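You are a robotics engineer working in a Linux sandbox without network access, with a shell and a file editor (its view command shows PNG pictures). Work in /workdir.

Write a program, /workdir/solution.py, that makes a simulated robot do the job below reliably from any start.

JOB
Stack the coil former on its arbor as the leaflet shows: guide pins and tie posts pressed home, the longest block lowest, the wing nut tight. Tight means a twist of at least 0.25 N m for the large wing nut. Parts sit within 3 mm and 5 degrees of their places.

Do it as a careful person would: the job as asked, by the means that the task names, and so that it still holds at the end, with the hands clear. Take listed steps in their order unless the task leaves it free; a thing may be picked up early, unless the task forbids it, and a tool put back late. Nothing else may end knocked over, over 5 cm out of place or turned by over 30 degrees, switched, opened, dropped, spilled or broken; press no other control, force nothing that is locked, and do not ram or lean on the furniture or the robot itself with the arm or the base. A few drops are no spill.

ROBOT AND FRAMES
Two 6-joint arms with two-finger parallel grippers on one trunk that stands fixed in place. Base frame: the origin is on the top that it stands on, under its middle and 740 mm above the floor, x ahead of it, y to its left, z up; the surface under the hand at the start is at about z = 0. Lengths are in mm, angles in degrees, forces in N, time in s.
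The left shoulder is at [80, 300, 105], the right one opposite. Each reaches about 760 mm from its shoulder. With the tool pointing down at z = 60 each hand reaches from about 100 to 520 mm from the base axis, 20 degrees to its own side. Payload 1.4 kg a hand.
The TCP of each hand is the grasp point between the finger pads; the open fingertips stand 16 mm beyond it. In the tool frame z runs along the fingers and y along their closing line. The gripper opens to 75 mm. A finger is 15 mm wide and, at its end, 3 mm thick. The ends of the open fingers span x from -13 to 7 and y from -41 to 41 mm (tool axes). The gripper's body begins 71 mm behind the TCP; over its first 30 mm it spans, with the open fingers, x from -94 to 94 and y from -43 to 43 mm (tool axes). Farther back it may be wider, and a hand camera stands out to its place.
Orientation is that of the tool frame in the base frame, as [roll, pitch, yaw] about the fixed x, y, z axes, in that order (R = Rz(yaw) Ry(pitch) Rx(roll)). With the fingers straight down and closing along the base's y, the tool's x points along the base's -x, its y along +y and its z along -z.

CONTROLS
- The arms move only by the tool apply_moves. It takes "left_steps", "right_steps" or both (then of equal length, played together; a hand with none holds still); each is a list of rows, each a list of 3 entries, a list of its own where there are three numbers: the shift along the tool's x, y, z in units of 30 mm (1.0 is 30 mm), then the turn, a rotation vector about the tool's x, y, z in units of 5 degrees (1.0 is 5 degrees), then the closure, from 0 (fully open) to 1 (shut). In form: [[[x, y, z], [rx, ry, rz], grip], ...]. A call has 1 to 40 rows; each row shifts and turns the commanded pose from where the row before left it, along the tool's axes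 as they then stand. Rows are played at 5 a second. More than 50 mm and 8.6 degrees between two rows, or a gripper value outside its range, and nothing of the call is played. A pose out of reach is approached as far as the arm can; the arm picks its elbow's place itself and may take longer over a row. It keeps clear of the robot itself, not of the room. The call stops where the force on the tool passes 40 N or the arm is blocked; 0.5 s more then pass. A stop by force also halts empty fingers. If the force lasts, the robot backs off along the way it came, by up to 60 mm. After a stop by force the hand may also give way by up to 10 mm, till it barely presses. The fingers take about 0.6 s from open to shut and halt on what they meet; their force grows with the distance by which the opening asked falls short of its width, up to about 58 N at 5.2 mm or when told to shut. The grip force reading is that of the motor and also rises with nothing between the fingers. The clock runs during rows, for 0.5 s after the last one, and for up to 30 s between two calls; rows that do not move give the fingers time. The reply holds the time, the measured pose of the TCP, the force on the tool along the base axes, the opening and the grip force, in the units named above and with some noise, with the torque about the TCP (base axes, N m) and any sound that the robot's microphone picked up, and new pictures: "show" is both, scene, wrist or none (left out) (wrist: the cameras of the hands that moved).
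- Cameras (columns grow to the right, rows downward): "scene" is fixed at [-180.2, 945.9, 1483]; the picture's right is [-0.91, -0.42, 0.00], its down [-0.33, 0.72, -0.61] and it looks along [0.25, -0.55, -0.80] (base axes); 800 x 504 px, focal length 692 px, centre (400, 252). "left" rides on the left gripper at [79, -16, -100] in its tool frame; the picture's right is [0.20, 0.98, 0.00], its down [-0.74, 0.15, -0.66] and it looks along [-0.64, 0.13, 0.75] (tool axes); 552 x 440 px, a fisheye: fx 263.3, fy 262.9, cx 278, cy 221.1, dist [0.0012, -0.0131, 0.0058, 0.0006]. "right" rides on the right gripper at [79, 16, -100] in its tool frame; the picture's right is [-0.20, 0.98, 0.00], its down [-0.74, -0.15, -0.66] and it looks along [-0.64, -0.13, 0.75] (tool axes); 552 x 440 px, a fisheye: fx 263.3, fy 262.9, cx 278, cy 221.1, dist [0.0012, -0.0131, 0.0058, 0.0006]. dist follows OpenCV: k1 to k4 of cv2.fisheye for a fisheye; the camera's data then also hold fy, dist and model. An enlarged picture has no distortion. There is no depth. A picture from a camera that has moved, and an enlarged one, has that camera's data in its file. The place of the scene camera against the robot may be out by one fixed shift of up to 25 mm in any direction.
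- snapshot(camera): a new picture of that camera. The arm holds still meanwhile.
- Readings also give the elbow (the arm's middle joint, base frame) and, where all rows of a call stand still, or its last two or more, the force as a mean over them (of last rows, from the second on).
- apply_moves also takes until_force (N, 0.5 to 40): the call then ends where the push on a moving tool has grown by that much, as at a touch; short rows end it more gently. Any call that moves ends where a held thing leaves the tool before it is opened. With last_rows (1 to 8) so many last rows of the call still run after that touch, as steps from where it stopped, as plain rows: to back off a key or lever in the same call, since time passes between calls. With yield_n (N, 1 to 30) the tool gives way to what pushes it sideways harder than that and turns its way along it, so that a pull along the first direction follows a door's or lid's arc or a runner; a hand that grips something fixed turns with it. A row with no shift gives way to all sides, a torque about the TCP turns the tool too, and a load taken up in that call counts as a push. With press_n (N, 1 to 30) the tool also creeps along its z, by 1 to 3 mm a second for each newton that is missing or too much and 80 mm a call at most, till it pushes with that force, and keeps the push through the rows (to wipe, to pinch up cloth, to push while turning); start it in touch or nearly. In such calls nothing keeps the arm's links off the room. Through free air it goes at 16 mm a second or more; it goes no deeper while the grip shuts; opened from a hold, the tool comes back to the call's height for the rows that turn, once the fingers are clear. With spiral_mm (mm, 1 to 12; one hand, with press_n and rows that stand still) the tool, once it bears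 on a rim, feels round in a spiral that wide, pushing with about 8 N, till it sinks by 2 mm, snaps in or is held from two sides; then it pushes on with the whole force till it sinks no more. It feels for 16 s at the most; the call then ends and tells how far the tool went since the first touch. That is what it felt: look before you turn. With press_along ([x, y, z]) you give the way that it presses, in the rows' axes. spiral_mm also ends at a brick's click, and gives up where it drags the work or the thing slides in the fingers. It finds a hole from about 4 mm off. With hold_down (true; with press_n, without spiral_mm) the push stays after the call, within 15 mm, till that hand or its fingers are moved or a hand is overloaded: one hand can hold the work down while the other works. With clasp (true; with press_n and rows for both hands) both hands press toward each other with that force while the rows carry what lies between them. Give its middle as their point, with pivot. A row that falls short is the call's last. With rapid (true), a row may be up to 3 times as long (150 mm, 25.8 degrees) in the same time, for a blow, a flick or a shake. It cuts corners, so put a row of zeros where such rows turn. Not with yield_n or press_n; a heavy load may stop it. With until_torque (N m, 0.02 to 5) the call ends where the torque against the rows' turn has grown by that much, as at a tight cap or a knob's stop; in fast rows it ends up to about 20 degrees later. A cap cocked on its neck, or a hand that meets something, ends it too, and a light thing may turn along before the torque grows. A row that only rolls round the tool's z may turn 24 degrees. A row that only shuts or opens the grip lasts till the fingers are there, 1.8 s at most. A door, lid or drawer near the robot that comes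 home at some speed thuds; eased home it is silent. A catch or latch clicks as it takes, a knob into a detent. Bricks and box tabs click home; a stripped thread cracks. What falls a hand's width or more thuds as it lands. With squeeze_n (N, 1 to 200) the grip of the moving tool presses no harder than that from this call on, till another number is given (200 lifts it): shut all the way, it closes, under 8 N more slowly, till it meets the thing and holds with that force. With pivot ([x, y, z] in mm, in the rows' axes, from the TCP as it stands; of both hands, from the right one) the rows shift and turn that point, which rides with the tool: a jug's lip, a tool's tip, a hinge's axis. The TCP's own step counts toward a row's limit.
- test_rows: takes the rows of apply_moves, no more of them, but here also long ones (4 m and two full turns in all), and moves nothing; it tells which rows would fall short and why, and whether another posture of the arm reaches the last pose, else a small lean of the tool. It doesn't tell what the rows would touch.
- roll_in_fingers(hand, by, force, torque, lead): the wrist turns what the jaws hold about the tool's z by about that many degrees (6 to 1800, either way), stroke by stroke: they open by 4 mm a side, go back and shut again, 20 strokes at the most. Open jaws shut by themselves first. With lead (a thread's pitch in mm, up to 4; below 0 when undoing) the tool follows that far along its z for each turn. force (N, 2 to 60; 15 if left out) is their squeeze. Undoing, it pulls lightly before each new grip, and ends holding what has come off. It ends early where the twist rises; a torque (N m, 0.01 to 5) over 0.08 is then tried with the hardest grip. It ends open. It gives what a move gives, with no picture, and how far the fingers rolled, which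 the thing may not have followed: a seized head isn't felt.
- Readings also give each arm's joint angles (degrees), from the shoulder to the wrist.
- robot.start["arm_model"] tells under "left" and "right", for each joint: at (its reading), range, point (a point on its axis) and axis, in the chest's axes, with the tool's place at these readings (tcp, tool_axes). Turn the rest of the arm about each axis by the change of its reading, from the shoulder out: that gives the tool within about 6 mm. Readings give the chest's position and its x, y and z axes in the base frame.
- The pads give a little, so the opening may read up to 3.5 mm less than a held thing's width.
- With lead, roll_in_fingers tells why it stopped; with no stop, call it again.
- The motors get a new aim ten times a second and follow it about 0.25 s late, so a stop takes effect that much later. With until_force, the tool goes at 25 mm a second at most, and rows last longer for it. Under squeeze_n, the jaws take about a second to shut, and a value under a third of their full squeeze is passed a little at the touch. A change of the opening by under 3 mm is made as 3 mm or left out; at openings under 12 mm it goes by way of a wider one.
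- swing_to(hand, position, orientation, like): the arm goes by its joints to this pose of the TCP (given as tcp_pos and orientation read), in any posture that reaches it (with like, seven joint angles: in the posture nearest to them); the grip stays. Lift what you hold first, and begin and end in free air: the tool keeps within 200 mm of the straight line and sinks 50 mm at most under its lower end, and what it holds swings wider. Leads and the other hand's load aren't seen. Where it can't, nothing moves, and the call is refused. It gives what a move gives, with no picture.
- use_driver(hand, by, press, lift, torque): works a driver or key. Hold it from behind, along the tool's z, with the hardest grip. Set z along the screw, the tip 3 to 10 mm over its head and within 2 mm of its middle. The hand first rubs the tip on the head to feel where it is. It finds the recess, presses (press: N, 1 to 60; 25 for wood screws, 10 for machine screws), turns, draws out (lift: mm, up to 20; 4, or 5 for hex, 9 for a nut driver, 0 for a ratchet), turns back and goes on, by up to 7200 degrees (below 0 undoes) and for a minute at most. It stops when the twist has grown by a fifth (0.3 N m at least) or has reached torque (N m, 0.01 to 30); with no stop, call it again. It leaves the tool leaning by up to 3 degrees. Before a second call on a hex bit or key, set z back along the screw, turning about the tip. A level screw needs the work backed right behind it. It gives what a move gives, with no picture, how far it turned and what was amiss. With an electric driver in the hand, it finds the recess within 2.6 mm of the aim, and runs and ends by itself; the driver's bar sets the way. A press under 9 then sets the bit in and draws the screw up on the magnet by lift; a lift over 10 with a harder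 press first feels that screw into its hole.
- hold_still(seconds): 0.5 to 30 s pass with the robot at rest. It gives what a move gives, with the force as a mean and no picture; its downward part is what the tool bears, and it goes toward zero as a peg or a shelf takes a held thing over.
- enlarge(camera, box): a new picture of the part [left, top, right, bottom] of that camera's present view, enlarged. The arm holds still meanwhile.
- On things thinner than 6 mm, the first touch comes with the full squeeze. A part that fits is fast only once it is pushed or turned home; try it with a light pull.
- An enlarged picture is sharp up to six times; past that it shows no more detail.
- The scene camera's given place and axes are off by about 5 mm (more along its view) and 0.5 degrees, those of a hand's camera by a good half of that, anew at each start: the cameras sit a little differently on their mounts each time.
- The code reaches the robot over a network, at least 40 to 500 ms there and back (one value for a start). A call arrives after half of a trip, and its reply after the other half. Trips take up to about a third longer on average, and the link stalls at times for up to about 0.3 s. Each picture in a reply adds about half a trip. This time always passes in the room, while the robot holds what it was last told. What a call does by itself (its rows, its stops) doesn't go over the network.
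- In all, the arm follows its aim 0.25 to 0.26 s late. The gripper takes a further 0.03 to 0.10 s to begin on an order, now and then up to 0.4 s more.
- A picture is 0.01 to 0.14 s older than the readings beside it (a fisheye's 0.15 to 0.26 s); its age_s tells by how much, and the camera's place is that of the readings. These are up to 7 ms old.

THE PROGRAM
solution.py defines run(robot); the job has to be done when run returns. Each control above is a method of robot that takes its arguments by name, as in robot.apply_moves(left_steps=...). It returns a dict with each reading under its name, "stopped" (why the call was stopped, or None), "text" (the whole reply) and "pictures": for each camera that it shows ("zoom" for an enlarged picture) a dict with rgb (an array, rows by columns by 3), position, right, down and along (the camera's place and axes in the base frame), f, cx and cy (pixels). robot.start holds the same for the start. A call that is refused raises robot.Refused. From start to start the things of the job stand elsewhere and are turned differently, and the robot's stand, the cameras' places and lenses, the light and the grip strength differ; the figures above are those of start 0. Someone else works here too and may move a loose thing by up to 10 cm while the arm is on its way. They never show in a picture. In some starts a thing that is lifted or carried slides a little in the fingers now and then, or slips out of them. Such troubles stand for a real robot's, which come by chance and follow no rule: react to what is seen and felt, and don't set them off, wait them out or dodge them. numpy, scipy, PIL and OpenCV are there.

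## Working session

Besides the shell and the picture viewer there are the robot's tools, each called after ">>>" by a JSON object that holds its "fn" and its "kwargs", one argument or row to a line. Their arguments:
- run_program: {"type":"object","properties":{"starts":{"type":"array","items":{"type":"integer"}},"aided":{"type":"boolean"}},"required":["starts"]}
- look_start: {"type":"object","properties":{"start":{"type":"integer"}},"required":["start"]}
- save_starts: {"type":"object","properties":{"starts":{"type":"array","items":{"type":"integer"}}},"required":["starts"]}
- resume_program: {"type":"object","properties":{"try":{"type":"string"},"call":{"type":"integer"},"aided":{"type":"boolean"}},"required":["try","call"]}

Start 0 reads:
t: 0.0
left_tcp_pos: [397.7, 294.6, 118.4]
left_orientation: [-179.5, -0.7, -179.8]
left_ft_force: [1.0, 0.6, -0.2]
left_torque: [0.0, -0.01, -0.01]
left_grip_width: 74.9
left_grasp_force: 0.1
left_joint angles: [0.5, 25.3, 0.0, 75.2, 80.2, 89.5, 0.8]
left_elbow: [193.1, 299.0, 344.2]
right_tcp_pos: [397.3, -293.5, 124.7]
right_orientation: [179.2, -1.1, 179.7]
right_ft_force: [-0.1, -0.3, -0.1]
right_torque: [-0.01, 0.03, 0.03]
right_grip_width: 74.9
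right_grasp_force: 0.1
right_joint angles: [0.6, 25.6, 0.0, 73.3, 82.1, 89.2, 0.9]
right_elbow: [193.8, -299.1, 343.0]
chest position: [0.1, -0.0, 105.2]
chest axes: [[1.0, 0.0, 0.0], [0.0, 1.0, 0.0], [0.0, 0.0, 1.0]]
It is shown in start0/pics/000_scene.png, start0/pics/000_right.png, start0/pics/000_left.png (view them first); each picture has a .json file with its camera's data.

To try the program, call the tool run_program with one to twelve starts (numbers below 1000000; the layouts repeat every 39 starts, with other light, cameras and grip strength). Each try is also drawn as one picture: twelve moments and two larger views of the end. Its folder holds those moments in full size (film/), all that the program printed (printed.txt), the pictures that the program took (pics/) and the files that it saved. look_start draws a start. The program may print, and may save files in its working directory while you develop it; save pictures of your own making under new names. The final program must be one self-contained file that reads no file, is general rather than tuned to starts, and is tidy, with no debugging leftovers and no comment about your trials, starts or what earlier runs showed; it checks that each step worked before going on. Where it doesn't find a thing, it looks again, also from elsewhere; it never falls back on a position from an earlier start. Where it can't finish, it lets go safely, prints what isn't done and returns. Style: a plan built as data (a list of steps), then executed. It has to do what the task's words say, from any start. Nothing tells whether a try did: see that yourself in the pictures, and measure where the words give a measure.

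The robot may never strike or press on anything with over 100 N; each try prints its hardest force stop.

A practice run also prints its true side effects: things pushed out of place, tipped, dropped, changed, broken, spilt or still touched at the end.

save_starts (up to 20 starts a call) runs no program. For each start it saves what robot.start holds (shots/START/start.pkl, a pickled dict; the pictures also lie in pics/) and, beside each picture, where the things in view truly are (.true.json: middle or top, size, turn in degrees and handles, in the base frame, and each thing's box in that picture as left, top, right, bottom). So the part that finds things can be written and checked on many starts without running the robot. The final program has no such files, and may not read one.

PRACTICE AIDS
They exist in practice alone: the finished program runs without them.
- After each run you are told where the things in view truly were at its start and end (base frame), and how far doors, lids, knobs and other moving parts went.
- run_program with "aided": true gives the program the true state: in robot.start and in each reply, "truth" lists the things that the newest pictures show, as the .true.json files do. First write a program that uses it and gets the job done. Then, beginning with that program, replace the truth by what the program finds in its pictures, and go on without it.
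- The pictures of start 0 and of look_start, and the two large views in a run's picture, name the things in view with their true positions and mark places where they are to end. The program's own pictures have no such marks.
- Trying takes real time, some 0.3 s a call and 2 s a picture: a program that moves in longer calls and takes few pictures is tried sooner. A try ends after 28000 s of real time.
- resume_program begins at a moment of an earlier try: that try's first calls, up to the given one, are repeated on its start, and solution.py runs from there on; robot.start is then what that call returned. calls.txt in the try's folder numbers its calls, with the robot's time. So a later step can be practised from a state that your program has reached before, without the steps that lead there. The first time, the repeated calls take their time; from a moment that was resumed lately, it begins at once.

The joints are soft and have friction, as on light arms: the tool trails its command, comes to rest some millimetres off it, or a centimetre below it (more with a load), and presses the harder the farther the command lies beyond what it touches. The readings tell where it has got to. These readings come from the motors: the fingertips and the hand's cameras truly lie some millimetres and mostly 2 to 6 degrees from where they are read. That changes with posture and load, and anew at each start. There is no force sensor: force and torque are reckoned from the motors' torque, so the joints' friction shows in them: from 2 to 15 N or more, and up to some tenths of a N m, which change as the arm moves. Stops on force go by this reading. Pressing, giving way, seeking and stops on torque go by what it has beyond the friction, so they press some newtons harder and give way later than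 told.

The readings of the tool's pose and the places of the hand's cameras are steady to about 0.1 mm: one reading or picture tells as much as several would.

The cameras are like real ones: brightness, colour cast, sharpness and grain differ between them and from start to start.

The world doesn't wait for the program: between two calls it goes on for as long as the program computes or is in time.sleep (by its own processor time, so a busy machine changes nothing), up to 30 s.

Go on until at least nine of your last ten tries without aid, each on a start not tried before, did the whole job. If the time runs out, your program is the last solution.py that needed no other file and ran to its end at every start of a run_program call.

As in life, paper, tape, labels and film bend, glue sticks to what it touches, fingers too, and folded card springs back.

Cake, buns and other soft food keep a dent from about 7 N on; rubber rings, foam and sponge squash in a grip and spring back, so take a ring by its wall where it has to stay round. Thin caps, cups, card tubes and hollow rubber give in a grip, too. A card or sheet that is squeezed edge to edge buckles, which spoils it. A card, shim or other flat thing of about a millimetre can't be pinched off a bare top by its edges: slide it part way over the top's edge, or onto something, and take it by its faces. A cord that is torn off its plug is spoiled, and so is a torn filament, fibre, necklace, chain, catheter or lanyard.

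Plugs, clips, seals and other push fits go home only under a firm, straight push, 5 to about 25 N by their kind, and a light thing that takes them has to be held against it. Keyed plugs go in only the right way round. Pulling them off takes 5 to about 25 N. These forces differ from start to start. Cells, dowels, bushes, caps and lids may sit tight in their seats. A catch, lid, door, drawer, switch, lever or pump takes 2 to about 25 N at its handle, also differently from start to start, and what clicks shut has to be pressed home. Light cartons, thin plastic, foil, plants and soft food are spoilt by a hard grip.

```bash
cd /workdir; ls -laR . | head -50; cat start0/pics/*.json; nproc; free -g; python3 -c "import cv2, numpy, scipy; print(cv2.__version__, numpy.__version__, scipy.__version__)"
```

```text
.:
total 16
drwxr-xr-x  4 agent agent 4096 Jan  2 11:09 .
drwxr-xr-x 22 root  root  4096 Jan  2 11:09 ..
drwxr-xr-x  2 agent agent 4096 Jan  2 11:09 pics
drwxr-xr-x  3 agent agent 4096 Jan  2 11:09 start0

./pics:
total 8
drwxr-xr-x 2 agent agent 4096 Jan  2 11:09 .
drwxr-xr-x 4 agent agent 4096 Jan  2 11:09 ..

./start0:
total 12
drwxr-xr-x 3 agent agent 4096 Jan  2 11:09 .
drwxr-xr-x 4 agent agent 4096 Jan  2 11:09 ..
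drwxr-xr-x 2 agent agent 4096 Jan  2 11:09 pics

./start0/pics:
total 1340
drwxr-xr-x 2 agent agent   4096 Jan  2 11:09 .
drwxr-xr-x 3 agent agent   4096 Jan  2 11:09 ..
-rw-r--r-- 1 agent agent    270 Jan  1  1970 000_left.json
-rw-r--r-- 1 agent agent 307610 Jan  1  1970 000_left.png
-rw-r--r-- 1 agent agent    272 Jan  1  1970 000_right.json
-rw-r--r-- 1 agent agent 372887 Jan  1  1970 000_right.png
-rw-r--r-- 1 agent agent    197 Jan  1  1970 000_scene.json
-rw-r--r-- 1 agent agent 660262 Jan  1  1970 000_scene.png
{"position": [319.2, 279.4, 218.9], "right": [-0.2058, 0.9786, -0.0084], "down": [0.7454, 0.1623, 0.6464], "along": [0.634, 0.1268, -0.763], "f": 263.3, "cx": 278.0, "cy": 221.1, "fy": 262.9, "dist": [0.0012, -0.0131, 0.0058, 0.0006], "model": "fisheye", "age_s": 0.173}{"position": [320.5, -278.5, 227.0], "right": [0.2091, 0.9778, 0.008], "down": [0.7493, -0.1654, 0.6411], "along": [0.6283, -0.1281, -0.7674], "f": 263.3, "cx": 278.0, "cy": 221.1, "fy": 262.9, "dist": [0.0012, -0.0131, 0.0058, 0.0006], "model": "fisheye", "age_s": 0.229}{"position": [-180.2, 945.9, 1483.0], "right": [-0.9086, -0.4177, 0.0], "down": [-0.3323, 0.7229, -0.6058], "along": [0.253, -0.5505, -0.7956], "f": 692.4, "cx": 400.0, "cy": 252.0, "age_s": 0.048}2
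               total        used        free      shared  buff/cache   available
Mem:               3           0           3           0           0           3
Swap:              0           0           0
4.12.0 2.3.5 1.16.1
```

View /workdir/start0/pics/000_scene.png

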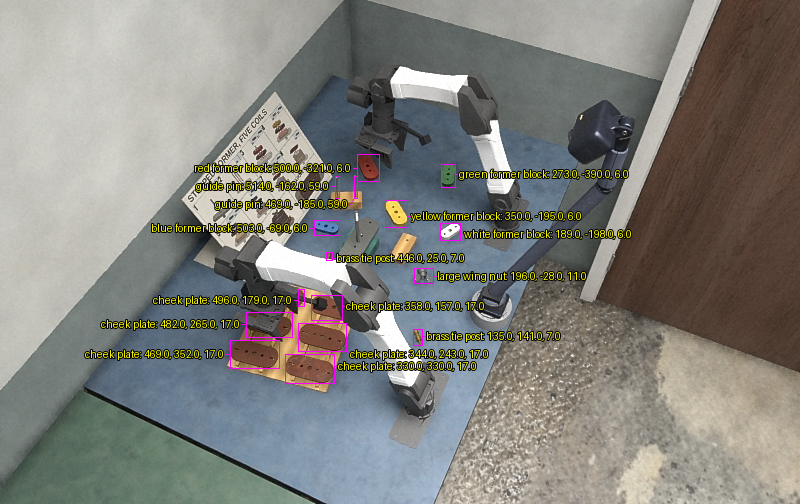

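View /workdir/start0/pics/000_right.png

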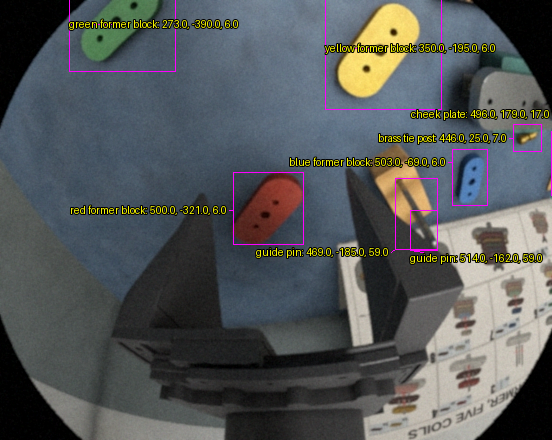

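View /workdir/start0/pics/000_left.png

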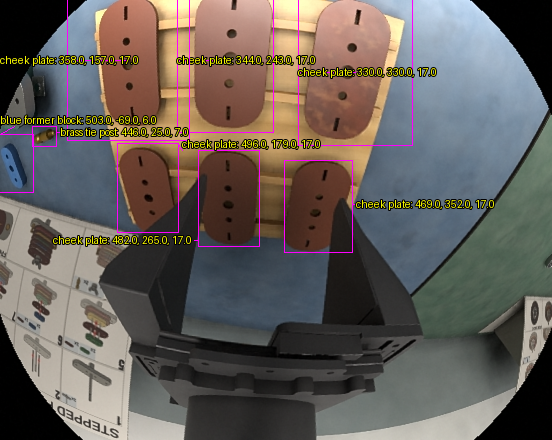

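>>> {"fn": "save_starts", "kwargs": {
  "starts": [0,1,2,3,4,5,6,7,8,9,10,11,12,13,14,15,16,17,18,19]
}}

```text
shots/0: start.pkl, pics/000_scene.true.json, pics/000_right.true.json, pics/000_left.true.json
shots/1: start.pkl, pics/000_scene.true.json, pics/000_right.true.json, pics/000_left.true.json
shots/2: start.pkl, pics/000_scene.true.json, pics/000_right.true.json, pics/000_left.true.json
shots/3: start.pkl, pics/000_scene.true.json, pics/000_right.true.json, pics/000_left.true.json
shots/4: start.pkl, pics/000_scene.true.json, pics/000_right.true.json, pics/000_left.true.json
shots/5: start.pkl, pics/000_scene.true.json, pics/000_right.true.json, pics/000_left.true.json
shots/6: start.pkl, pics/000_scene.true.json, pics/000_right.true.json, pics/000_left.true.json
shots/7: start.pkl, pics/000_scene.true.json, pics/000_right.true.json, pics/000_left.true.json
shots/8: start.pkl, pics/000_scene.true.json, pics/000_right.true.json, pics/000_left.true.json
shots/9: start.pkl, pics/000_scene.true.json, pics/000_right.true.json, pics/000_left.true.json
shots/10: start.pkl, pics/000_scene.true.json, pics/000_right.true.json, pics/000_left.true.json
shots/11: start.pkl, pics/000_scene.true.json, pics/000_right.true.json, pics/000_left.true.json
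shots/12: start.pkl, pics/000_scene.true.json, pics/000_right.true.json, pics/000_left.true.json
shots/13: start.pkl, pics/000_scene.true.json, pics/000_right.true.json, pics/000_left.true.json
shots/14: start.pkl, pics/000_scene.true.json, pics/000_right.true.json, pics/000_left.true.json
shots/15: start.pkl, pics/000_scene.true.json, pics/000_right.true.json, pics/000_left.true.json
shots/16: start.pkl, pics/000_scene.true.json, pics/000_right.true.json, pics/000_left.true.json
shots/17: start.pkl, pics/000_scene.true.json, pics/000_right.true.json, pics/000_left.true.json
shots/18: start.pkl, pics/000_scene.true.json, pics/000_right.true.json, pics/000_left.true.json
shots/19: start.pkl, pics/000_scene.true.json, pics/000_right.true.json, pics/000_left.true.json
```

>>> {"fn": "look_start", "kwargs": {
  "start": 1
}}

```text
t: 0.0
left_tcp_pos: [395.2, 294.1, 109.5]
left_orientation: [-179.3, -1.1, -179.8]
left_ft_force: [0.4, -1.0, -0.3]
left_torque: [0.01, -0.05, 0.01]
left_grip_width: 75.0
left_grasp_force: 0.1
left_joint angles: [0.6, 25.0, 0.0, 77.7, 78.4, 89.3, 0.7]
left_elbow: [192.0, 299.2, 344.1]
right_tcp_pos: [397.6, -294.2, 122.0]
right_orientation: [179.4, -1.2, 179.8]
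right_ft_force: [0.3, -0.3, 0.3]
right_torque: [-0.04, 0.0, -0.01]
right_grip_width: 75.0
right_grasp_force: 0.0
right_joint angles: [0.6, 25.8, 0.0, 73.7, 81.7, 89.4, 0.8]
right_elbow: [195.0, -298.9, 343.2]
chest position: [-0.2, -0.2, 105.0]
chest axes: [[1.0, 0.0, 0.0], [0.0, 1.0, 0.0], [0.0, 0.0, 1.0]]
pictures: runs/002_start1/pics/000_scene.png, runs/002_start1/pics/000_right.png, runs/002_start1/pics/000_left.png
```

```bash
cd /workdir; cat shots/0/pics/000_scene.true.json; echo; ls shots/0/pics; python3 -c "
import pickle
s=pickle.load(open('shots/0/start.pkl','rb'))
for k,v in s.items():
    if k!='pictures': print(k,':',v)
for k,v in s['pictures'].items(): print(k,{a:(b if a!='rgb' else b.shape) for a,b in v.items()})
"
```

```text
{"time_s": 0.0, "things": [{"name": "cheek plate", "centre": [330.0, 330.0, 17.0], "size": [116.0, 56.0, 5.0], "yaw": 9.0, "tilt": 0, "foot_top_z": [14.0, 19.0], "box": [285, 354, 334, 383]}, {"name": "red former block", "centre": [500.0, -321.0, 6.0], "size": [100.0, 44.0, 12.0], "yaw": -45.0, "tilt": 0, "foot_top_z": [0.0, 12.0], "box": [357, 154, 379, 181]}, {"name": "cheek plate", "centre": [344.0, 243.0, 17.0], "size": [116.0, 56.0, 5.0], "yaw": 9.0, "tilt": 0, "foot_top_z": [14.0, 19.0], "box": [298, 323, 346, 351]}, {"name": "yellow former block", "centre": [350.0, -195.0, 6.0], "size": [90.0, 40.0, 12.0], "yaw": 139.0, "tilt": 0, "foot_top_z": [0.0, 12.0], "box": [385, 200, 407, 227]}, {"name": "cheek plate", "centre": [358.0, 157.0, 17.0], "size": [116.0, 56.0, 5.0], "yaw": 9.0, "tilt": 0, "foot_top_z": [14.0, 19.0], "box": [311, 295, 342, 320]}, {"name": "green former block", "centre": [273.0, -390.0, 6.0], "size": [80.0, 36.0, 12.0], "yaw": 107.0, "tilt": 0, "foot_top_z": [0.0, 12.0], "box": [441, 164, 455, 187]}, {"name":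 "cheek plate", "centre": [469.0, 352.0, 17.0], "size": [116.0, 56.0, 5.0], "yaw": 9.0, "tilt": 0, "foot_top_z": [14.0, 19.0], "box": [230, 340, 279, 368]}, {"name": "blue former block", "centre": [503.0, -69.0, 6.0], "size": [70.0, 32.0, 12.0], "yaw": -173.0, "tilt": 0, "foot_top_z": [0.0, 12.0], "box": [314, 220, 339, 235]}, {"name": "cheek plate", "centre": [482.0, 265.0, 17.0], "size": [116.0, 56.0, 5.0], "yaw": 9.0, "tilt": 0, "foot_top_z": [14.0, 19.0], "box": [246, 312, 292, 337]}, {"name": "white former block", "centre": [189.0, -198.0, 6.0], "size": [60.0, 28.0, 12.0], "yaw": 64.0, "tilt": 0, "foot_top_z": [0.0, 12.0], "box": [440, 223, 460, 240]}, {"name": "cheek plate", "centre": [496.0, 179.0, 17.0], "size": [116.0, 56.0, 5.0], "yaw": 9.0, "tilt": 0, "foot_top_z": [14.0, 19.0], "box": [298, 289, 304, 306]}, {"name": "guide pin", "centre": [469.0, -185.0, 59.0], "size": [6.0, 6.0, 108.0], "yaw": -63.0, "tilt": 2, "foot_top_z": [5.0, 113.0], "box": [354, 176, 357, 198]}, {"name": "guide pin", "centre": [514.0, -162.0, 59.0], "size": [6.0, 6.0, 108.0], "yaw": -63.0, "tilt": 2, "foot_top_z": [5.0, 113.0], "box": [335, 176, 339, 198]}, {"name": "brass tie post", "centre": [446.0, 25.0, 7.0], "size": [13.0, 13.0, 40.0], "yaw": 109.0, "tilt": 90, "foot_top_z": [0.0, 13.0], "box": [326, 252, 332, 260]}, {"name": "brass tie post", "centre": [135.0, 141.0, 7.0], "size": [13.0, 13.0, 40.0], "yaw": 133.0, "tilt": 90, "foot_top_z": [0.0, 13.0], "box": [413, 329, 422, 345]}, {"name": "large wing nut", "centre": [196.0, -28.0, 11.0], "size": [50.0, 25.0, 36.0], "yaw": -147.0, "tilt": 91, "foot_top_z": [-10.0, 33.0], "box": [414, 268, 433, 283]}]}
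000_left.json
000_left.png
000_left.true.json
000_right.json
000_right.png
000_right.true.json
000_scene.json
000_scene.png
000_scene.true.json
stopped : None
text : t: 0.0
left_tcp_pos: [397.7, 294.6, 118.4]
left_orientation: [-179.5, -0.7, -179.8]
left_ft_force: [1.0, 0.6, -0.2]
left_torque: [0.0, -0.01, -0.01]
left_grip_width: 74.9
left_grasp_force: 0.1
left_joint angles: [0.5, 25.3, 0.0, 75.2, 80.2, 89.5, 0.8]
left_elbow: [193.1, 299.0, 344.2]
right_tcp_pos: [397.3, -293.5, 124.7]
right_orientation: [179.2, -1.1, 179.7]
right_ft_force: [-0.1, -0.3, -0.1]
right_torque: [-0.01, 0.03, 0.03]
right_grip_width: 74.9
right_grasp_force: 0.1
right_joint angles: [0.6, 25.6, 0.0, 73.3, 82.1, 89.2, 0.9]
right_elbow: [193.8, -299.1, 343.0]
chest position: [0.1, -0.0, 105.2]
chest axes: [[1.0, 0.0, 0.0], [0.0, 1.0, 0.0], [0.0, 0.0, 1.0]]
t : 0.0
left_tcp_pos : [397.7, 294.6, 118.4]
left_orientation : [-179.5, -0.7, -179.8]
left_ft_force : [1.0, 0.6, -0.2]
left_torque : [0.0, -0.01, -0.01]
left_grip_width : 74.9
left_grasp_force : 0.1
left_joint angles : [0.5, 25.3, 0.0, 75.2, 80.2, 89.5, 0.8]
left_elbow : [193.1, 299.0, 344.2]
right_tcp_pos : [397.3, -293.5, 124.7]
right_orientation : [179.2, -1.1, 179.7]
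right_ft_force : [-0.1, -0.3, -0.1]
right_torque : [-0.01, 0.03, 0.03]
right_grip_width : 74.9
right_grasp_force : 0.1
right_joint angles : [0.6, 25.6, 0.0, 73.3, 82.1, 89.2, 0.9]
right_elbow : [193.8, -299.1, 343.0]
chest position : [0.1, -0.0, 105.2]
chest axes : [[1.0, 0.0, 0.0], [0.0, 1.0, 0.0], [0.0, 0.0, 1.0]]
arm_model : {'left': {'at': [0.55, 25.25, 0.0, 75.25, 80.17, 89.47, 0.76], 'range': [[-148.0, 173.0], [-88.0, 118.0], [0.0, 0.0], [2.0, 175.0], [-88.0, 88.0], [2.0, 178.0], [-118.0, 118.0]], 'point': [[60.0, 300.0, -40.9], [80.0, 299.8, 0.0], [80.0, 299.8, 0.0], [192.6, 298.7, 238.8], [444.4, 296.3, 253.1], [483.1, 296.0, 178.7], [443.2, 296.0, 143.9]], 'axis': [[0.0, 0.0, -1.0], [0.0095, 1.0, 0.0], [0.0, 0.0, 0.0], [0.0095, 1.0, 0.0], [0.0095, 1.0, 0.0], [0.9999, -0.0095, -0.0117], [0.0118, 0.0091, 0.9999]], 'slides': [False, False, False, False, False, False, False], 'tcp': [397.6, 294.7, 13.4], 'tool_axes': [[-0.9999, -0.0037, 0.0119], [-0.0038, 1.0, -0.009], [-0.0118, -0.0091, -0.9999]]}, 'right': {'at': [0.59, 25.63, 0.0, 73.32, 82.09, 89.19, 0.89], 'range': [[-148.0, 173.0], [-88.0, 118.0], [0.0, 0.0], [2.0, 175.0], [-88.0, 88.0], [2.0, 178.0], [-118.0, 118.0]], 'point': [[60.0, -300.0, -40.9], [80.0, -299.8, 0.0], [80.0, -299.8, 0.0], [194.2, -298.6, 238.1], [445.5, -296.0, 259.2], [483.7, -295.7, 184.5], [443.5, -295.6, 149.9]], 'axis': [[0.0, 0.0, 1.0], [-0.0103, 0.9999, 0.0], [0.0, 0.0, 0.0], [-0.0103, 0.9999, 0.0], [-0.0103, 0.9999, 0.0], [-0.9998, -0.0103, 0.0182], [-0.0183, 0.0139, -0.9997]], 'slides': [False, False, False, False, False, False, False], 'tcp': [397.2, -293.5, 19.7], 'tool_axes': [[-0.9998, 0.0053, 0.0184], [0.0055, 0.9999, 0.0138], [-0.0183, 0.0139, -0.9997]]}}
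scene {'position': array([-180.2,  945.9, 1483. ]), 'right': array([-0.9086, -0.4177,  0.    ]), 'down': array([-0.3323,  0.7229, -0.6058]), 'along': array([ 0.253 , -0.5505, -0.7956]), 'f': 692.4, 'cx': 400.0, 'cy': 252.0, 'age_s': 0.048, 'rgb': (504, 800, 3)}
right {'position': array([ 320.5, -278.5,  227. ]), 'right': array([0.2091, 0.9778, 0.008 ]), 'down': array([ 0.7493, -0.1654,  0.6411]), 'along': array([ 0.6283, -0.1281, -0.7674]), 'f': 263.3, 'cx': 278.0, 'cy': 221.1, 'fy': 262.9, 'dist': array([ 0.0012, -0.0131,  0.0058,  0.0006]), 'model': 'fisheye', 'age_s': 0.229, 'rgb': (440, 552, 3)}
left {'position': array([319.2, 279.4, 218.9]), 'right': array([-0.2058,  0.9786, -0.0084]), 'down': array([0.7454, 0.1623, 0.6464]), 'along': array([ 0.634 ,  0.1268, -0.763 ]), 'f': 263.3, 'cx': 278.0, 'cy': 221.1, 'fy': 262.9, 'dist': array([ 0.0012, -0.0131,  0.0058,  0.0006]), 'model': 'fisheye', 'age_s': 0.173, 'rgb': (440, 552, 3)}
```

View /workdir/runs/002_start1/pics/000_scene.png

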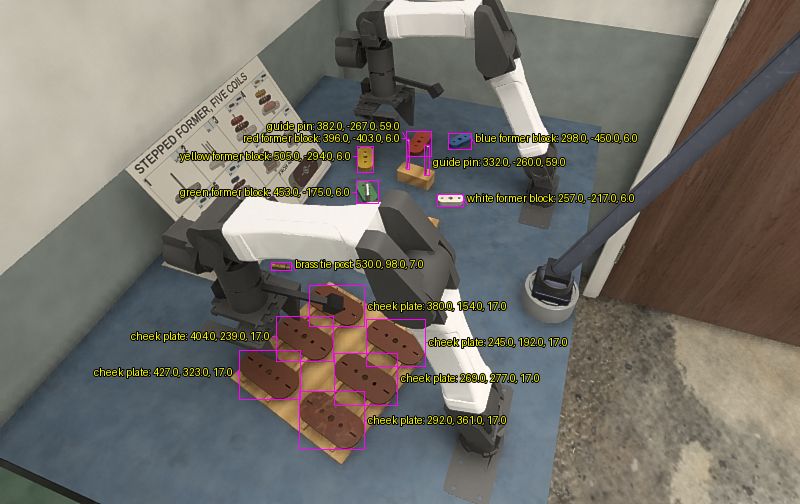

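>>> {"fn": "save_starts", "kwargs": {
  "starts": [20,21,22,23,24,25,26,27,28,29,30,31,32,33,34,35,36,37,38]
}}

```text
shots/20: start.pkl, pics/000_scene.true.json, pics/000_right.true.json, pics/000_left.true.json
shots/21: start.pkl, pics/000_scene.true.json, pics/000_right.true.json, pics/000_left.true.json
shots/22: start.pkl, pics/000_scene.true.json, pics/000_right.true.json, pics/000_left.true.json
shots/23: start.pkl, pics/000_scene.true.json, pics/000_right.true.json, pics/000_left.true.json
shots/24: start.pkl, pics/000_scene.true.json, pics/000_right.true.json, pics/000_left.true.json
shots/25: start.pkl, pics/000_scene.true.json, pics/000_right.true.json, pics/000_left.true.json
start 26: the simulator could not run this start; take another
shots/27: start.pkl, pics/000_scene.true.json, pics/000_right.true.json, pics/000_left.true.json
shots/28: start.pkl, pics/000_scene.true.json, pics/000_right.true.json, pics/000_left.true.json
shots/29: start.pkl, pics/000_scene.true.json, pics/000_right.true.json, pics/000_left.true.json
shots/30: start.pkl, pics/000_scene.true.json, pics/000_right.true.json, pics/000_left.true.json
shots/31: start.pkl, pics/000_scene.true.json, pics/000_right.true.json, pics/000_left.true.json
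shots/32: start.pkl, pics/000_scene.true.json, pics/000_right.true.json, pics/000_left.true.json
shots/33: start.pkl, pics/000_scene.true.json, pics/000_right.true.json, pics/000_left.true.json
shots/34: start.pkl, pics/000_scene.true.json, pics/000_right.true.json, pics/000_left.true.json
shots/35: start.pkl, pics/000_scene.true.json, pics/000_right.true.json, pics/000_left.true.json
shots/36: start.pkl, pics/000_scene.true.json, pics/000_right.true.json, pics/000_left.true.json
shots/37: start.pkl, pics/000_scene.true.json, pics/000_right.true.json, pics/000_left.true.json
shots/38: start.pkl, pics/000_scene.true.json, pics/000_right.true.json, pics/000_left.true.json
```

```bash
cd /workdir; mkdir -p dev tmp; cat > dev/sheet.py <<'E'
import sys,cv2,numpy as np
def sheet(files,out,cols=3,w=None,labels=None):
    ims=[cv2.imread(f) if isinstance(f,str) else f for f in files]
    if w: ims=[cv2.resize(i,(w,int(i.shape[0]*w/i.shape[1])),interpolation=cv2.INTER_AREA if w<i.shape[1] else cv2.INTER_CUBIC) for i in ims]
    H=max(i.shape[0] for i in ims);W=max(i.shape[1] for i in ims)
    rows=(len(ims)+cols-1)//cols
    S=np.zeros((rows*H,cols*W,3),np.uint8)
    for k,i in enumerate(ims):
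        r,c=divmod(k,cols);S[r*H:r*H+i.shape[0],c*W:c*W+i.shape[1]]=i
        t=labels[k] if labels else (files[k][-28:] if isinstance(files[k],str) else str(k))
        cv2.putText(S,t,(c*W+3,r*H+13),0,0.45,(0,255,255),1)
    cv2.imwrite(out,S)
if __name__=='__main__':
    sheet(sys.argv[4:],sys.argv[1],int(sys.argv[2]),int(sys.argv[3]) or None)
E
python3 dev/sheet.py tmp/s.png 3 640 shots/{2,3,4,5,6,7,8,9,10,11,12,13}/pics/000_scene.png
python3 - <<'E'
import json,pickle,glob
for s in range(39):
    try: st=pickle.load(open(f'/workdir/shots/{s}/start.pkl','rb'))
    except: continue
    th={}
    for c in ['scene','left','right']:
        for t in json.load(open(f'/workdir/shots/{s}/pics/000_{c}.true.json'))['things']:
            th[(t['name'],tuple(t['centre']))]=t
    p=st['pictures']['scene']
    print(s,'cam',p['position'].round(),round(p['f']),'n',len(th), ' '.join(f"{t['name'].split()[0][:3] if 'wing' not in t['name'] else 'NUT'}({t['centre'][0]:.0f},{t['centre'][1]:.0f},{t['yaw']:.0f}{',T%d'%t['tilt'] if 'wing' in t['name'] or 'post' in t['name'] else ''})" for t in sorted(th.values(),key=lambda t:t['name']) if 'cheek' not in t['name']))
E
```

```text
0 cam [-180.  946. 1483.] 692 n 16 blu(503,-69,-173) bra(446,25,109,T90) bra(135,141,133,T90) gre(273,-390,107) gui(469,-185,-63) gui(514,-162,-63) NUT(196,-28,-147,T91) red(500,-321,-45) whi(189,-198,64) yel(350,-195,139)
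1 cam [ 65. 621. 777.] 487 n 16 blu(298,-450,56) bra(530,98,-171,T90) bra(244,-14,4,T90) gre(453,-175,133) gui(332,-260,-98) gui(382,-267,-98) NUT(501,-10,-96,T103) red(396,-403,-94) whi(257,-217,20) yel(505,-294,-68)
2 cam [  62. -237. 1084.] 577 n 16 blu(440,-247,-152) bra(269,-119,27,T90) bra(154,-194,-98,T90) gre(274,-394,49) gui(476,-67,-122) gui(518,-93,-122) NUT(463,4,13,T91) red(128,-102,-137) whi(164,56,-13) yel(464,103,-104)
3 cam [-61. 230. 984.] 558 n 16 blu(334,-429,-142) bra(235,-48,168,T90) bra(509,-360,-160,T90) gre(599,-527,117) gui(445,-298,-91) gui(495,-299,-91) NUT(209,-366,-91,T91) red(448,-602,96) whi(293,-288,-121) yel(488,-194,-28)
4 cam [-712.  760. 1357.] 692 n 16 blu(157,-433,-114) bra(136,113,93,T90) bra(152,-94,-76,T90) gre(259,-324,-107) gui(398,-294,-75) gui(445,-286,-85) NUT(419,-3,-154,T103) red(500,-518,-169) whi(331,-209,-14) yel(162,-1,-19)
5 cam [-624.  873. 1219.] 692 n 16 blu(406,-280,15) bra(132,-9,-3,T90) bra(150,40,-123,T90) gre(229,-349,13) gui(480,-217,-90) gui(530,-217,-90) NUT(464,-139,117,T103) red(468,-448,-163) whi(628,-323,-162) yel(265,-236,174)
6 cam [-553.  766. 1403.] 692 n 16 blu(219,-428,-35) bra(410,-66,178,T90) bra(226,-12,-133,T90) gre(194,-545,76) gui(415,-305,-80) gui(464,-296,-80) NUT(458,0,-173,T103) red(347,-501,-126) whi(492,-381,-173) yel(241,-273,19)
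7 cam [-212. 1097. 1246.] 692 n 16 blu(236,-527,39) bra(363,-306,180,T90) bra(231,-20,25,T90) gre(151,-376,-37) gui(433,-220,-113) gui(478,-240,-113) NUT(471,-145,-38,T91) red(496,-431,107) whi(350,-438,-43) yel(176,-229,130)
8 cam [-341.  796. 1403.] 692 n 16 blu(318,-530,-33) bra(477,-40,27,T90) bra(261,-53,29,T90) gre(517,-368,159) gui(468,-270,-89) gui(518,-269,-89) NUT(193,-80,-24,T103) red(276,-422,145) whi(434,-460,22) yel(262,-305,163)
9 cam [-802. 1030.  593.] 692 n 16 blu(173,-159,105) bra(335,-187,84,T90) bra(330,-414,158,T90) gre(457,-113,-76) gui(433,-346,-79) gui(482,-337,-79) NUT(183,118,140,T103) red(279,-330,69) whi(475,-254,126) yel(442,-609,38)
10 cam [-484. 1120.  510.] 692 n 16 blu(265,-300,85) bra(321,-8,-122,T90) bra(212,-330,84,T90) gre(449,-123,28) gui(305,-112,-90) gui(355,-111,-90) NUT(482,12,13,T91) red(586,-325,129) whi(256,-194,42) yel(289,139,-132)
11 cam [-140.  629. 1229.] 692 n 16 blu(443,-470,-15) bra(189,49,-10,T90) bra(349,-221,179,T90) gre(483,60,-77) gui(364,-149,-102) gui(413,-160,-102) NUT(233,-149,61,T91) red(429,-365,92) whi(266,-295,-81) yel(475,-62,59)
12 cam [ -23. -223. 1063.] 689 n 16 blu(210,-171,130) bra(329,65,-138,T90) bra(219,-8,-92,T90) gre(455,-127,128) gui(318,-155,-67) gui(364,-135,-67) NUT(468,92,-37,T103) red(420,-423,166) whi(317,-232,153) yel(472,-293,81)
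13 cam [-458.  869. 1404.] 692 n 16 bra(185,-240,25,T90) bra(126,71,98,T90) gre(373,-441,43) gui(324,-224,-124) gui(366,-252,-124) NUT(63,121,13,T91) pin(346,-238,-124) red(266,-448,67) whi(256,-328,-81) yel(382,15,-178)
14 cam [  31. -268. 1080.] 606 n 16 blu(164,-236,-52) bra(480,-32,63,T90) bra(290,184,-53,T90) gre(444,-145,-102) gui(314,-158,-68) gui(360,-138,-68) NUT(248,124,-169,T91) red(538,-234,-38) whi(195,47,-110) yel(451,-374,-83)
15 cam [-232.  622. 1258.] 692 n 16 blu(54,-151,23) bra(159,-23,-124,T90) bra(281,-125,66,T90) gre(424,-30,-172) gui(384,-169,-121) gui(426,-195,-121) NUT(442,-103,-94,T91) red(175,-422,159) whi(258,-232,-13) yel(487,-356,-57)
16 cam [-477.  751. 1377.] 692 n 16 blu(213,-201,58) bra(438,-45,-78,T90) bra(570,-236,180,T90) gre(367,-480,-113) gui(407,-207,-89) gui(457,-206,-89) NUT(213,136,42,T91) red(529,-426,85) whi(325,-219,-29) yel(324,-331,141)
17 cam [-480.  824. 1421.] 692 n 16 blu(166,-182,104) bra(259,67,-47,T90) bra(236,208,-159,T90) gre(387,-208,67) gui(453,-175,-85) gui(503,-171,-85) NUT(188,26,145,T91) red(483,-78,5) whi(281,-264,-114) yel(530,-286,20)
18 cam [-304.  794. 1572.] 692 n 16 blu(205,-357,-176) bra(189,-259,9,T90) bra(452,23,106,T90) gre(486,-105,168) gui(347,-175,-86) gui(397,-171,-86) NUT(157,-122,-55,T91) red(572,-262,149) whi(453,-334,-8) yel(208,40,73)
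19 cam [-212. -542.  920.] 692 n 16 blu(270,-334,86) bra(375,-16,-125,T90) bra(435,-44,39,T90) gre(473,-260,167) gui(376,-172,-108) gui(423,-188,-108) NUT(95,87,-169,T91) red(385,-399,141) whi(55,-82,-172) yel(279,-171,-14)
20 cam [-394.  992. 1469.] 692 n 16 blu(452,-266,-123) bra(257,40,161,T90) bra(346,-176,129,T90) gre(321,-259,2) gui(401,-161,-103) gui(450,-172,-103) NUT(498,-1,-114,T91) red(625,-377,138) whi(187,-145,-79) yel(172,-19,20)
21 cam [ -54.  780. 1179.] 692 n 16 blu(483,-82,-40) bra(350,-307,-140,T90) bra(244,-12,167,T90) gre(170,-210,176) gui(415,-232,-94) gui(465,-236,-94) NUT(158,-99,-128,T91) red(484,-461,154) whi(305,-192,170) yel(204,-399,32)
22 cam [-356.  879. 1439.] 692 n 16 blu(254,-474,-129) bra(527,-8,80,T90) bra(539,-66,42,T90) gre(476,-143,43) gui(445,-239,-112) gui(491,-258,-112) NUT(473,-25,-1,T91) red(498,-439,-129) whi(168,-106,72) yel(276,-362,-160)
23 cam [-171.  808.  452.] 692 n 16 blu(398,-266,56) bra(211,-327,-1,T90) gre(483,-326,-99) gui(308,-161,-103) gui(357,-172,-103) NUT(410,-23,29,T91) red(110,-99,-5) rib(346,266,-87) whi(423,63,-86) yel(190,-230,117)
24 cam [-403. 1124. 1384.] 692 n 16 blu(212,-70,-19) bra(335,159,123,T90) bra(141,385,15,T90) gre(131,51,27) gui(399,-28,-103) gui(448,-39,-103) NUT(295,-85,-76,T91) red(518,-144,73) whi(389,-185,-169) yel(421,-283,163)
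25 cam [ -34.  847. 1041.] 679 n 16 blu(205,-441,-10) bra(160,-91,-132,T90) gre(196,-264,109) gui(300,-213,-103) gui(349,-225,-103) NUT(185,20,-59,T91) pin(326,-219,-103) red(508,-472,-176) whi(612,-362,134) yel(387,-336,75)
27 cam [ -56.  730. 1193.] 692 n 16 blu(223,-453,128) bra(169,57,-174,T90) bra(339,-357,-63,T90) gre(514,24,125) gui(463,-117,-100) gui(512,-126,-100) NUT(210,-31,-177,T91) red(638,-283,-113) whi(140,-94,116) yel(270,-258,-171)
28 cam [-717.  889. 1252.] 692 n 16 blu(173,-237,-62) bra(300,-252,-107,T90) bra(367,-349,112,T90) gre(286,-418,19) gui(381,-230,-118) gui(424,-252,-123) NUT(306,30,123,T91) red(500,-353,174) whi(450,-448,-32) yel(175,22,59)
29 cam [-150.  526.  792.] 543 n 16 blu(167,-454,-177) bra(496,68,127,T90) bra(151,76,7,T90) gre(513,-375,32) gui(339,-185,-100) gui(388,-194,-100) NUT(268,50,84,T103) red(380,-362,86) whi(454,-15,-107) yel(261,-315,-42)
30 cam [-103. -560.  945.] 692 n 16 blu(194,-213,160) bra(346,86,144,T90) bra(467,101,-123,T90) gre(260,-282,179) gui(408,-185,-53) gui(448,-155,-53) NUT(198,57,145,T91) red(487,-420,-109) whi(360,-367,-81) yel(430,2,-22)
31 cam [-26. 495. 956.] 585 n 16 blu(381,-439,110) bra(152,-25,-88,T90) bra(427,-273,-119,T90) gre(567,-428,-118) gui(323,-202,-106) gui(371,-216,-106) NUT(147,220,-116,T103) red(217,-474,-110) whi(266,-340,125) yel(174,-106,-170)
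32 cam [-237.   -7. 1417.] 692 n 16 blu(182,-308,47) bra(411,49,-123,T90) bra(366,-280,173,T90) gre(524,-236,144) gui(291,-116,-81) gui(341,-108,-81) NUT(432,-73,119,T91) red(421,-367,-25) whi(255,67,140) yel(121,-13,-88)
33 cam [   0. -203. 1083.] 672 n 16 blu(90,-137,69) bra(274,147,154,T90) bra(237,-281,-161,T90) gre(522,-183,-30) gui(434,-86,-96) gui(483,-91,-96) NUT(457,35,-111,T91) red(451,-409,107) whi(411,-259,-151) yel(326,-108,-127)
34 cam [-354.  756.  949.] 692 n 16 blu(214,-262,-20) bra(311,-188,114,T90) bra(511,64,37,T90) gre(473,-173,-172) gui(360,-268,-69) gui(408,-247,-61) NUT(273,60,71,T91) red(574,-348,178) whi(349,-382,92) yel(479,-79,-63)
35 cam [-401.  860. 1406.] 692 n 16 blu(649,-316,-23) bra(142,31,-157,T90) bra(430,-301,14,T90) gre(220,-309,-8) gui(323,-230,-129) gui(361,-261,-129) NUT(225,26,162,T103) red(303,-487,176) whi(536,-386,175) yel(131,-164,-53)
36 cam [-178.  829. 1578.] 692 n 16 blu(213,-247,94) bra(471,-202,-34,T90) bra(421,-372,-22,T90) gre(384,-491,151) gui(348,-240,-63) gui(393,-217,-63) NUT(246,-20,-128,T91) red(525,-311,-149) whi(458,-40,92) yel(179,-144,4)
37 cam [ -52.  800. 1191.] 692 n 16 blu(72,-165,-178) bra(445,-10,-42,T90) bra(128,-41,-179,T90) gre(542,-387,-70) gui(331,-239,-78) gui(380,-229,-78) NUT(517,-115,-32,T91) red(419,-360,-96) whi(185,-110,-110) yel(319,-333,-133)
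38 cam [  -5. -422.  893.] 618 n 16 blu(202,-115,130) bra(248,268,-39,T90) bra(319,138,-48,T90) gre(356,-30,65) gui(455,64,-98) gui(505,56,-98) NUT(133,10,-175,T91) red(498,-168,-44) whi(266,-217,-40) yel(432,-274,-21)
```

View /workdir/tmp/s.png

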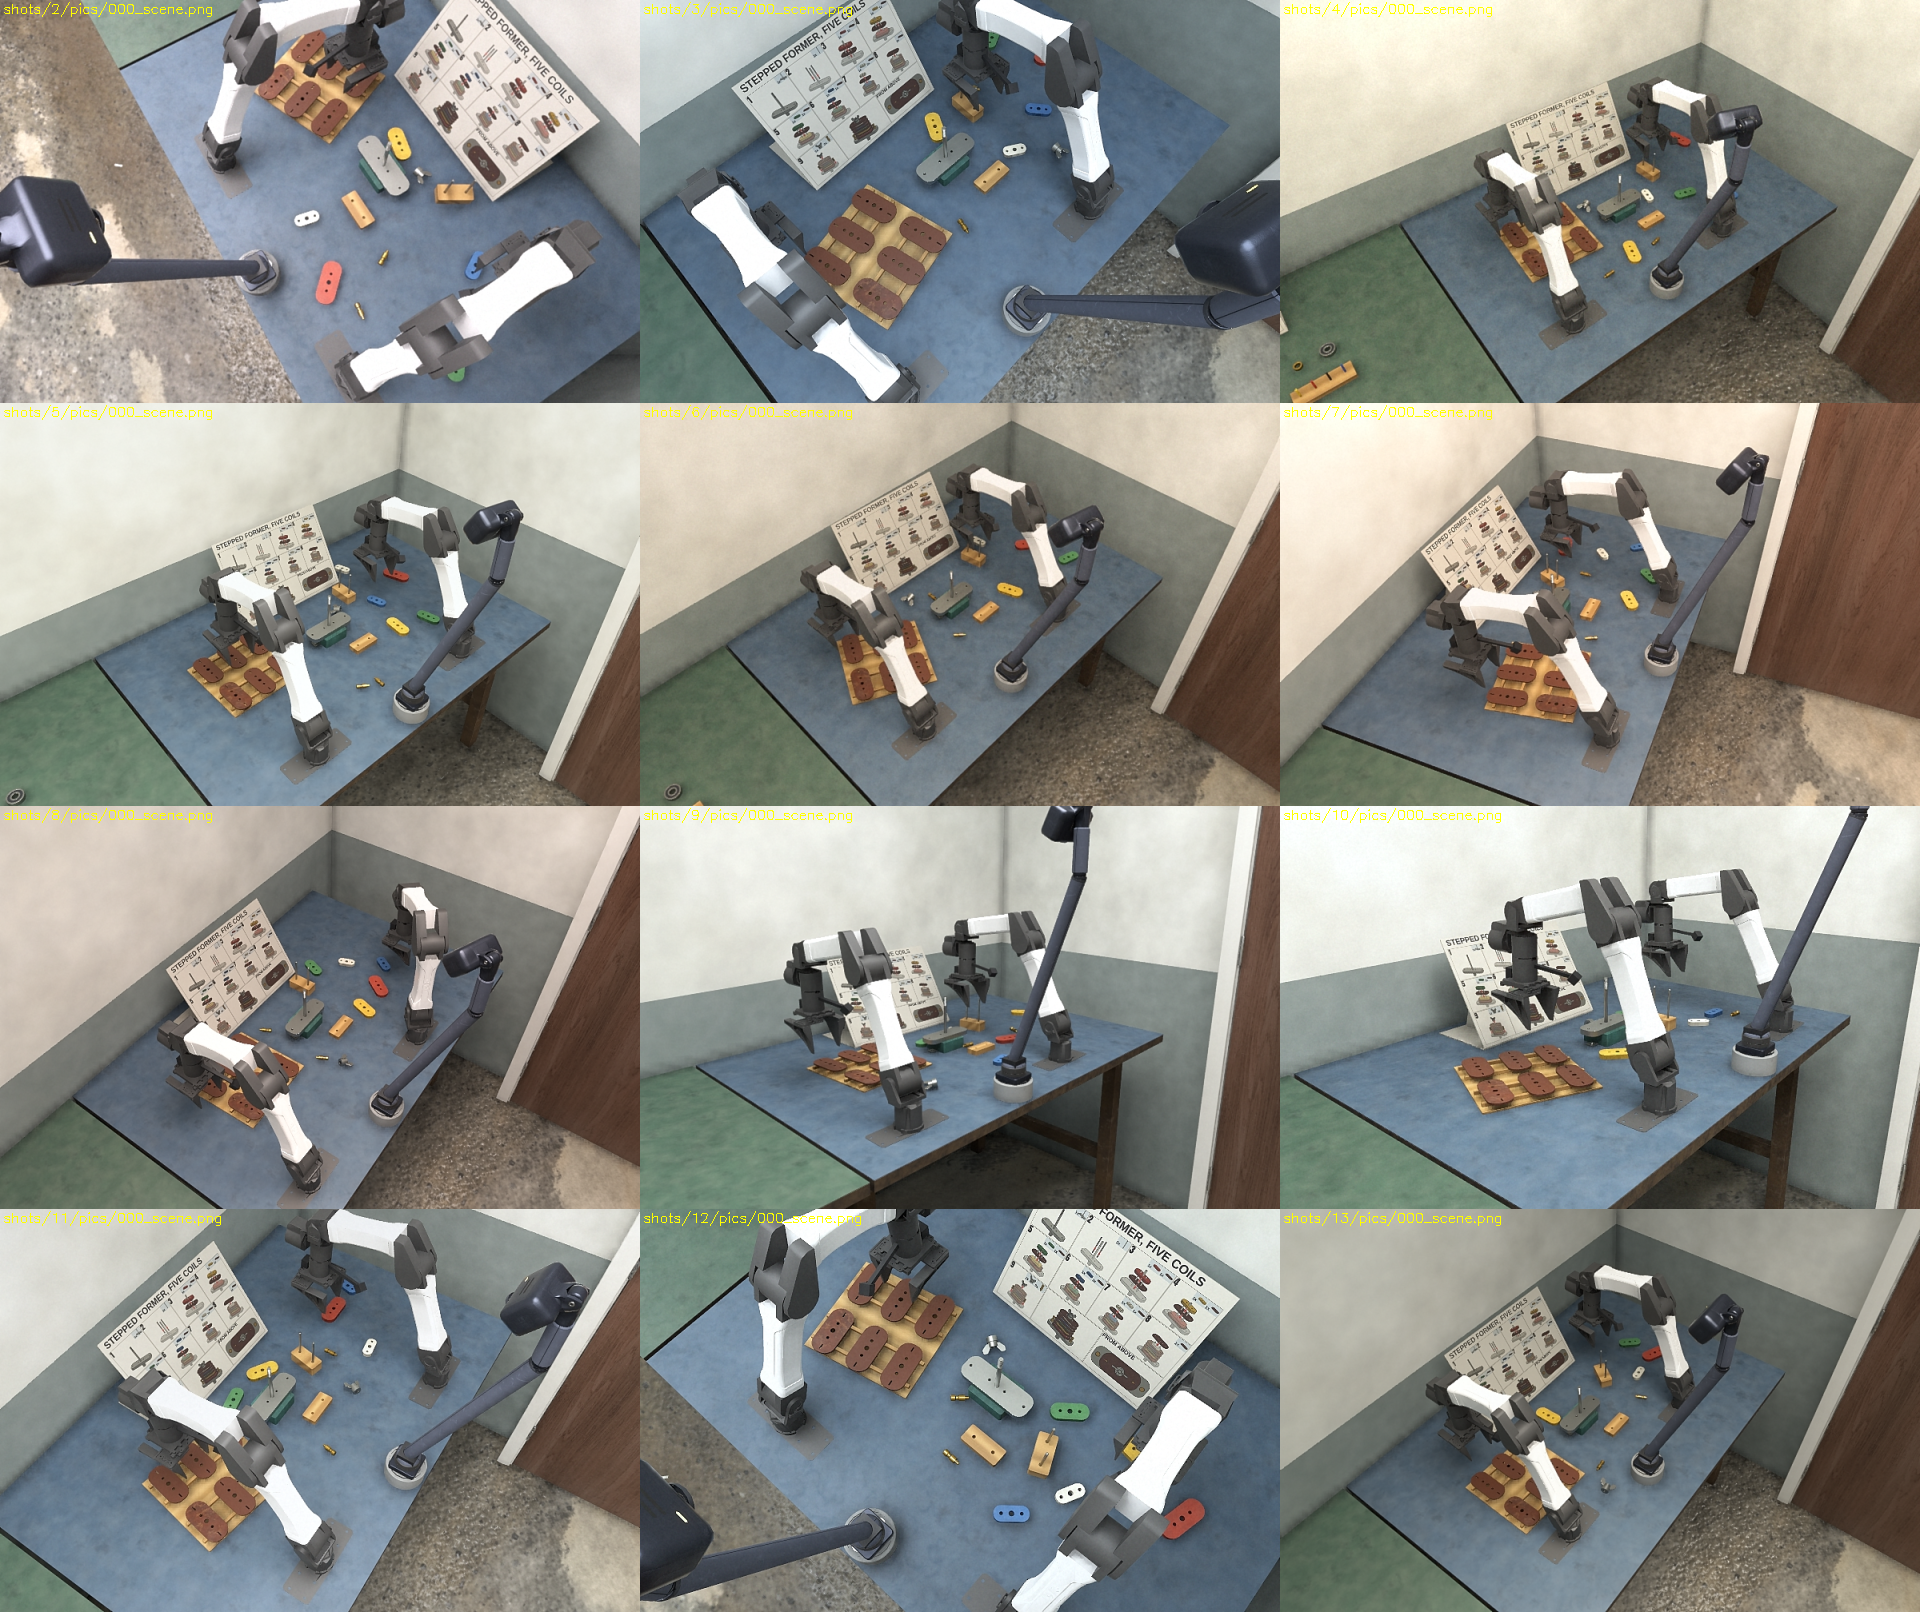

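```bash
cd /workdir; cat > solution.py <<'E'
import numpy as np, cv2
def run(robot):
    def z(name,box,cam='scene'):
        r=robot.enlarge(camera=cam,box=box)
        p=r['pictures']['zoom']
        print(name,{a:(b if a!='rgb' else b.shape) for a,b in p.items()}, r['t'] if 't' in r else None, r.keys())
        cv2.imwrite(name+'.png',p['rgb'][:,:,::-1])
    z('leaf',[430,0,790,260])
    z('l1',[450,0,620,130])
    z('l2',[570,40,760,170])
    z('l3',[440,60,620,190])
    z('l4',[530,130,720,260])
    z('arbor',[370,140,520,290])
    z('holder',[380,250,560,350])
    z('tray',[195,60,375,240])
E
```

```text
(no output)
```

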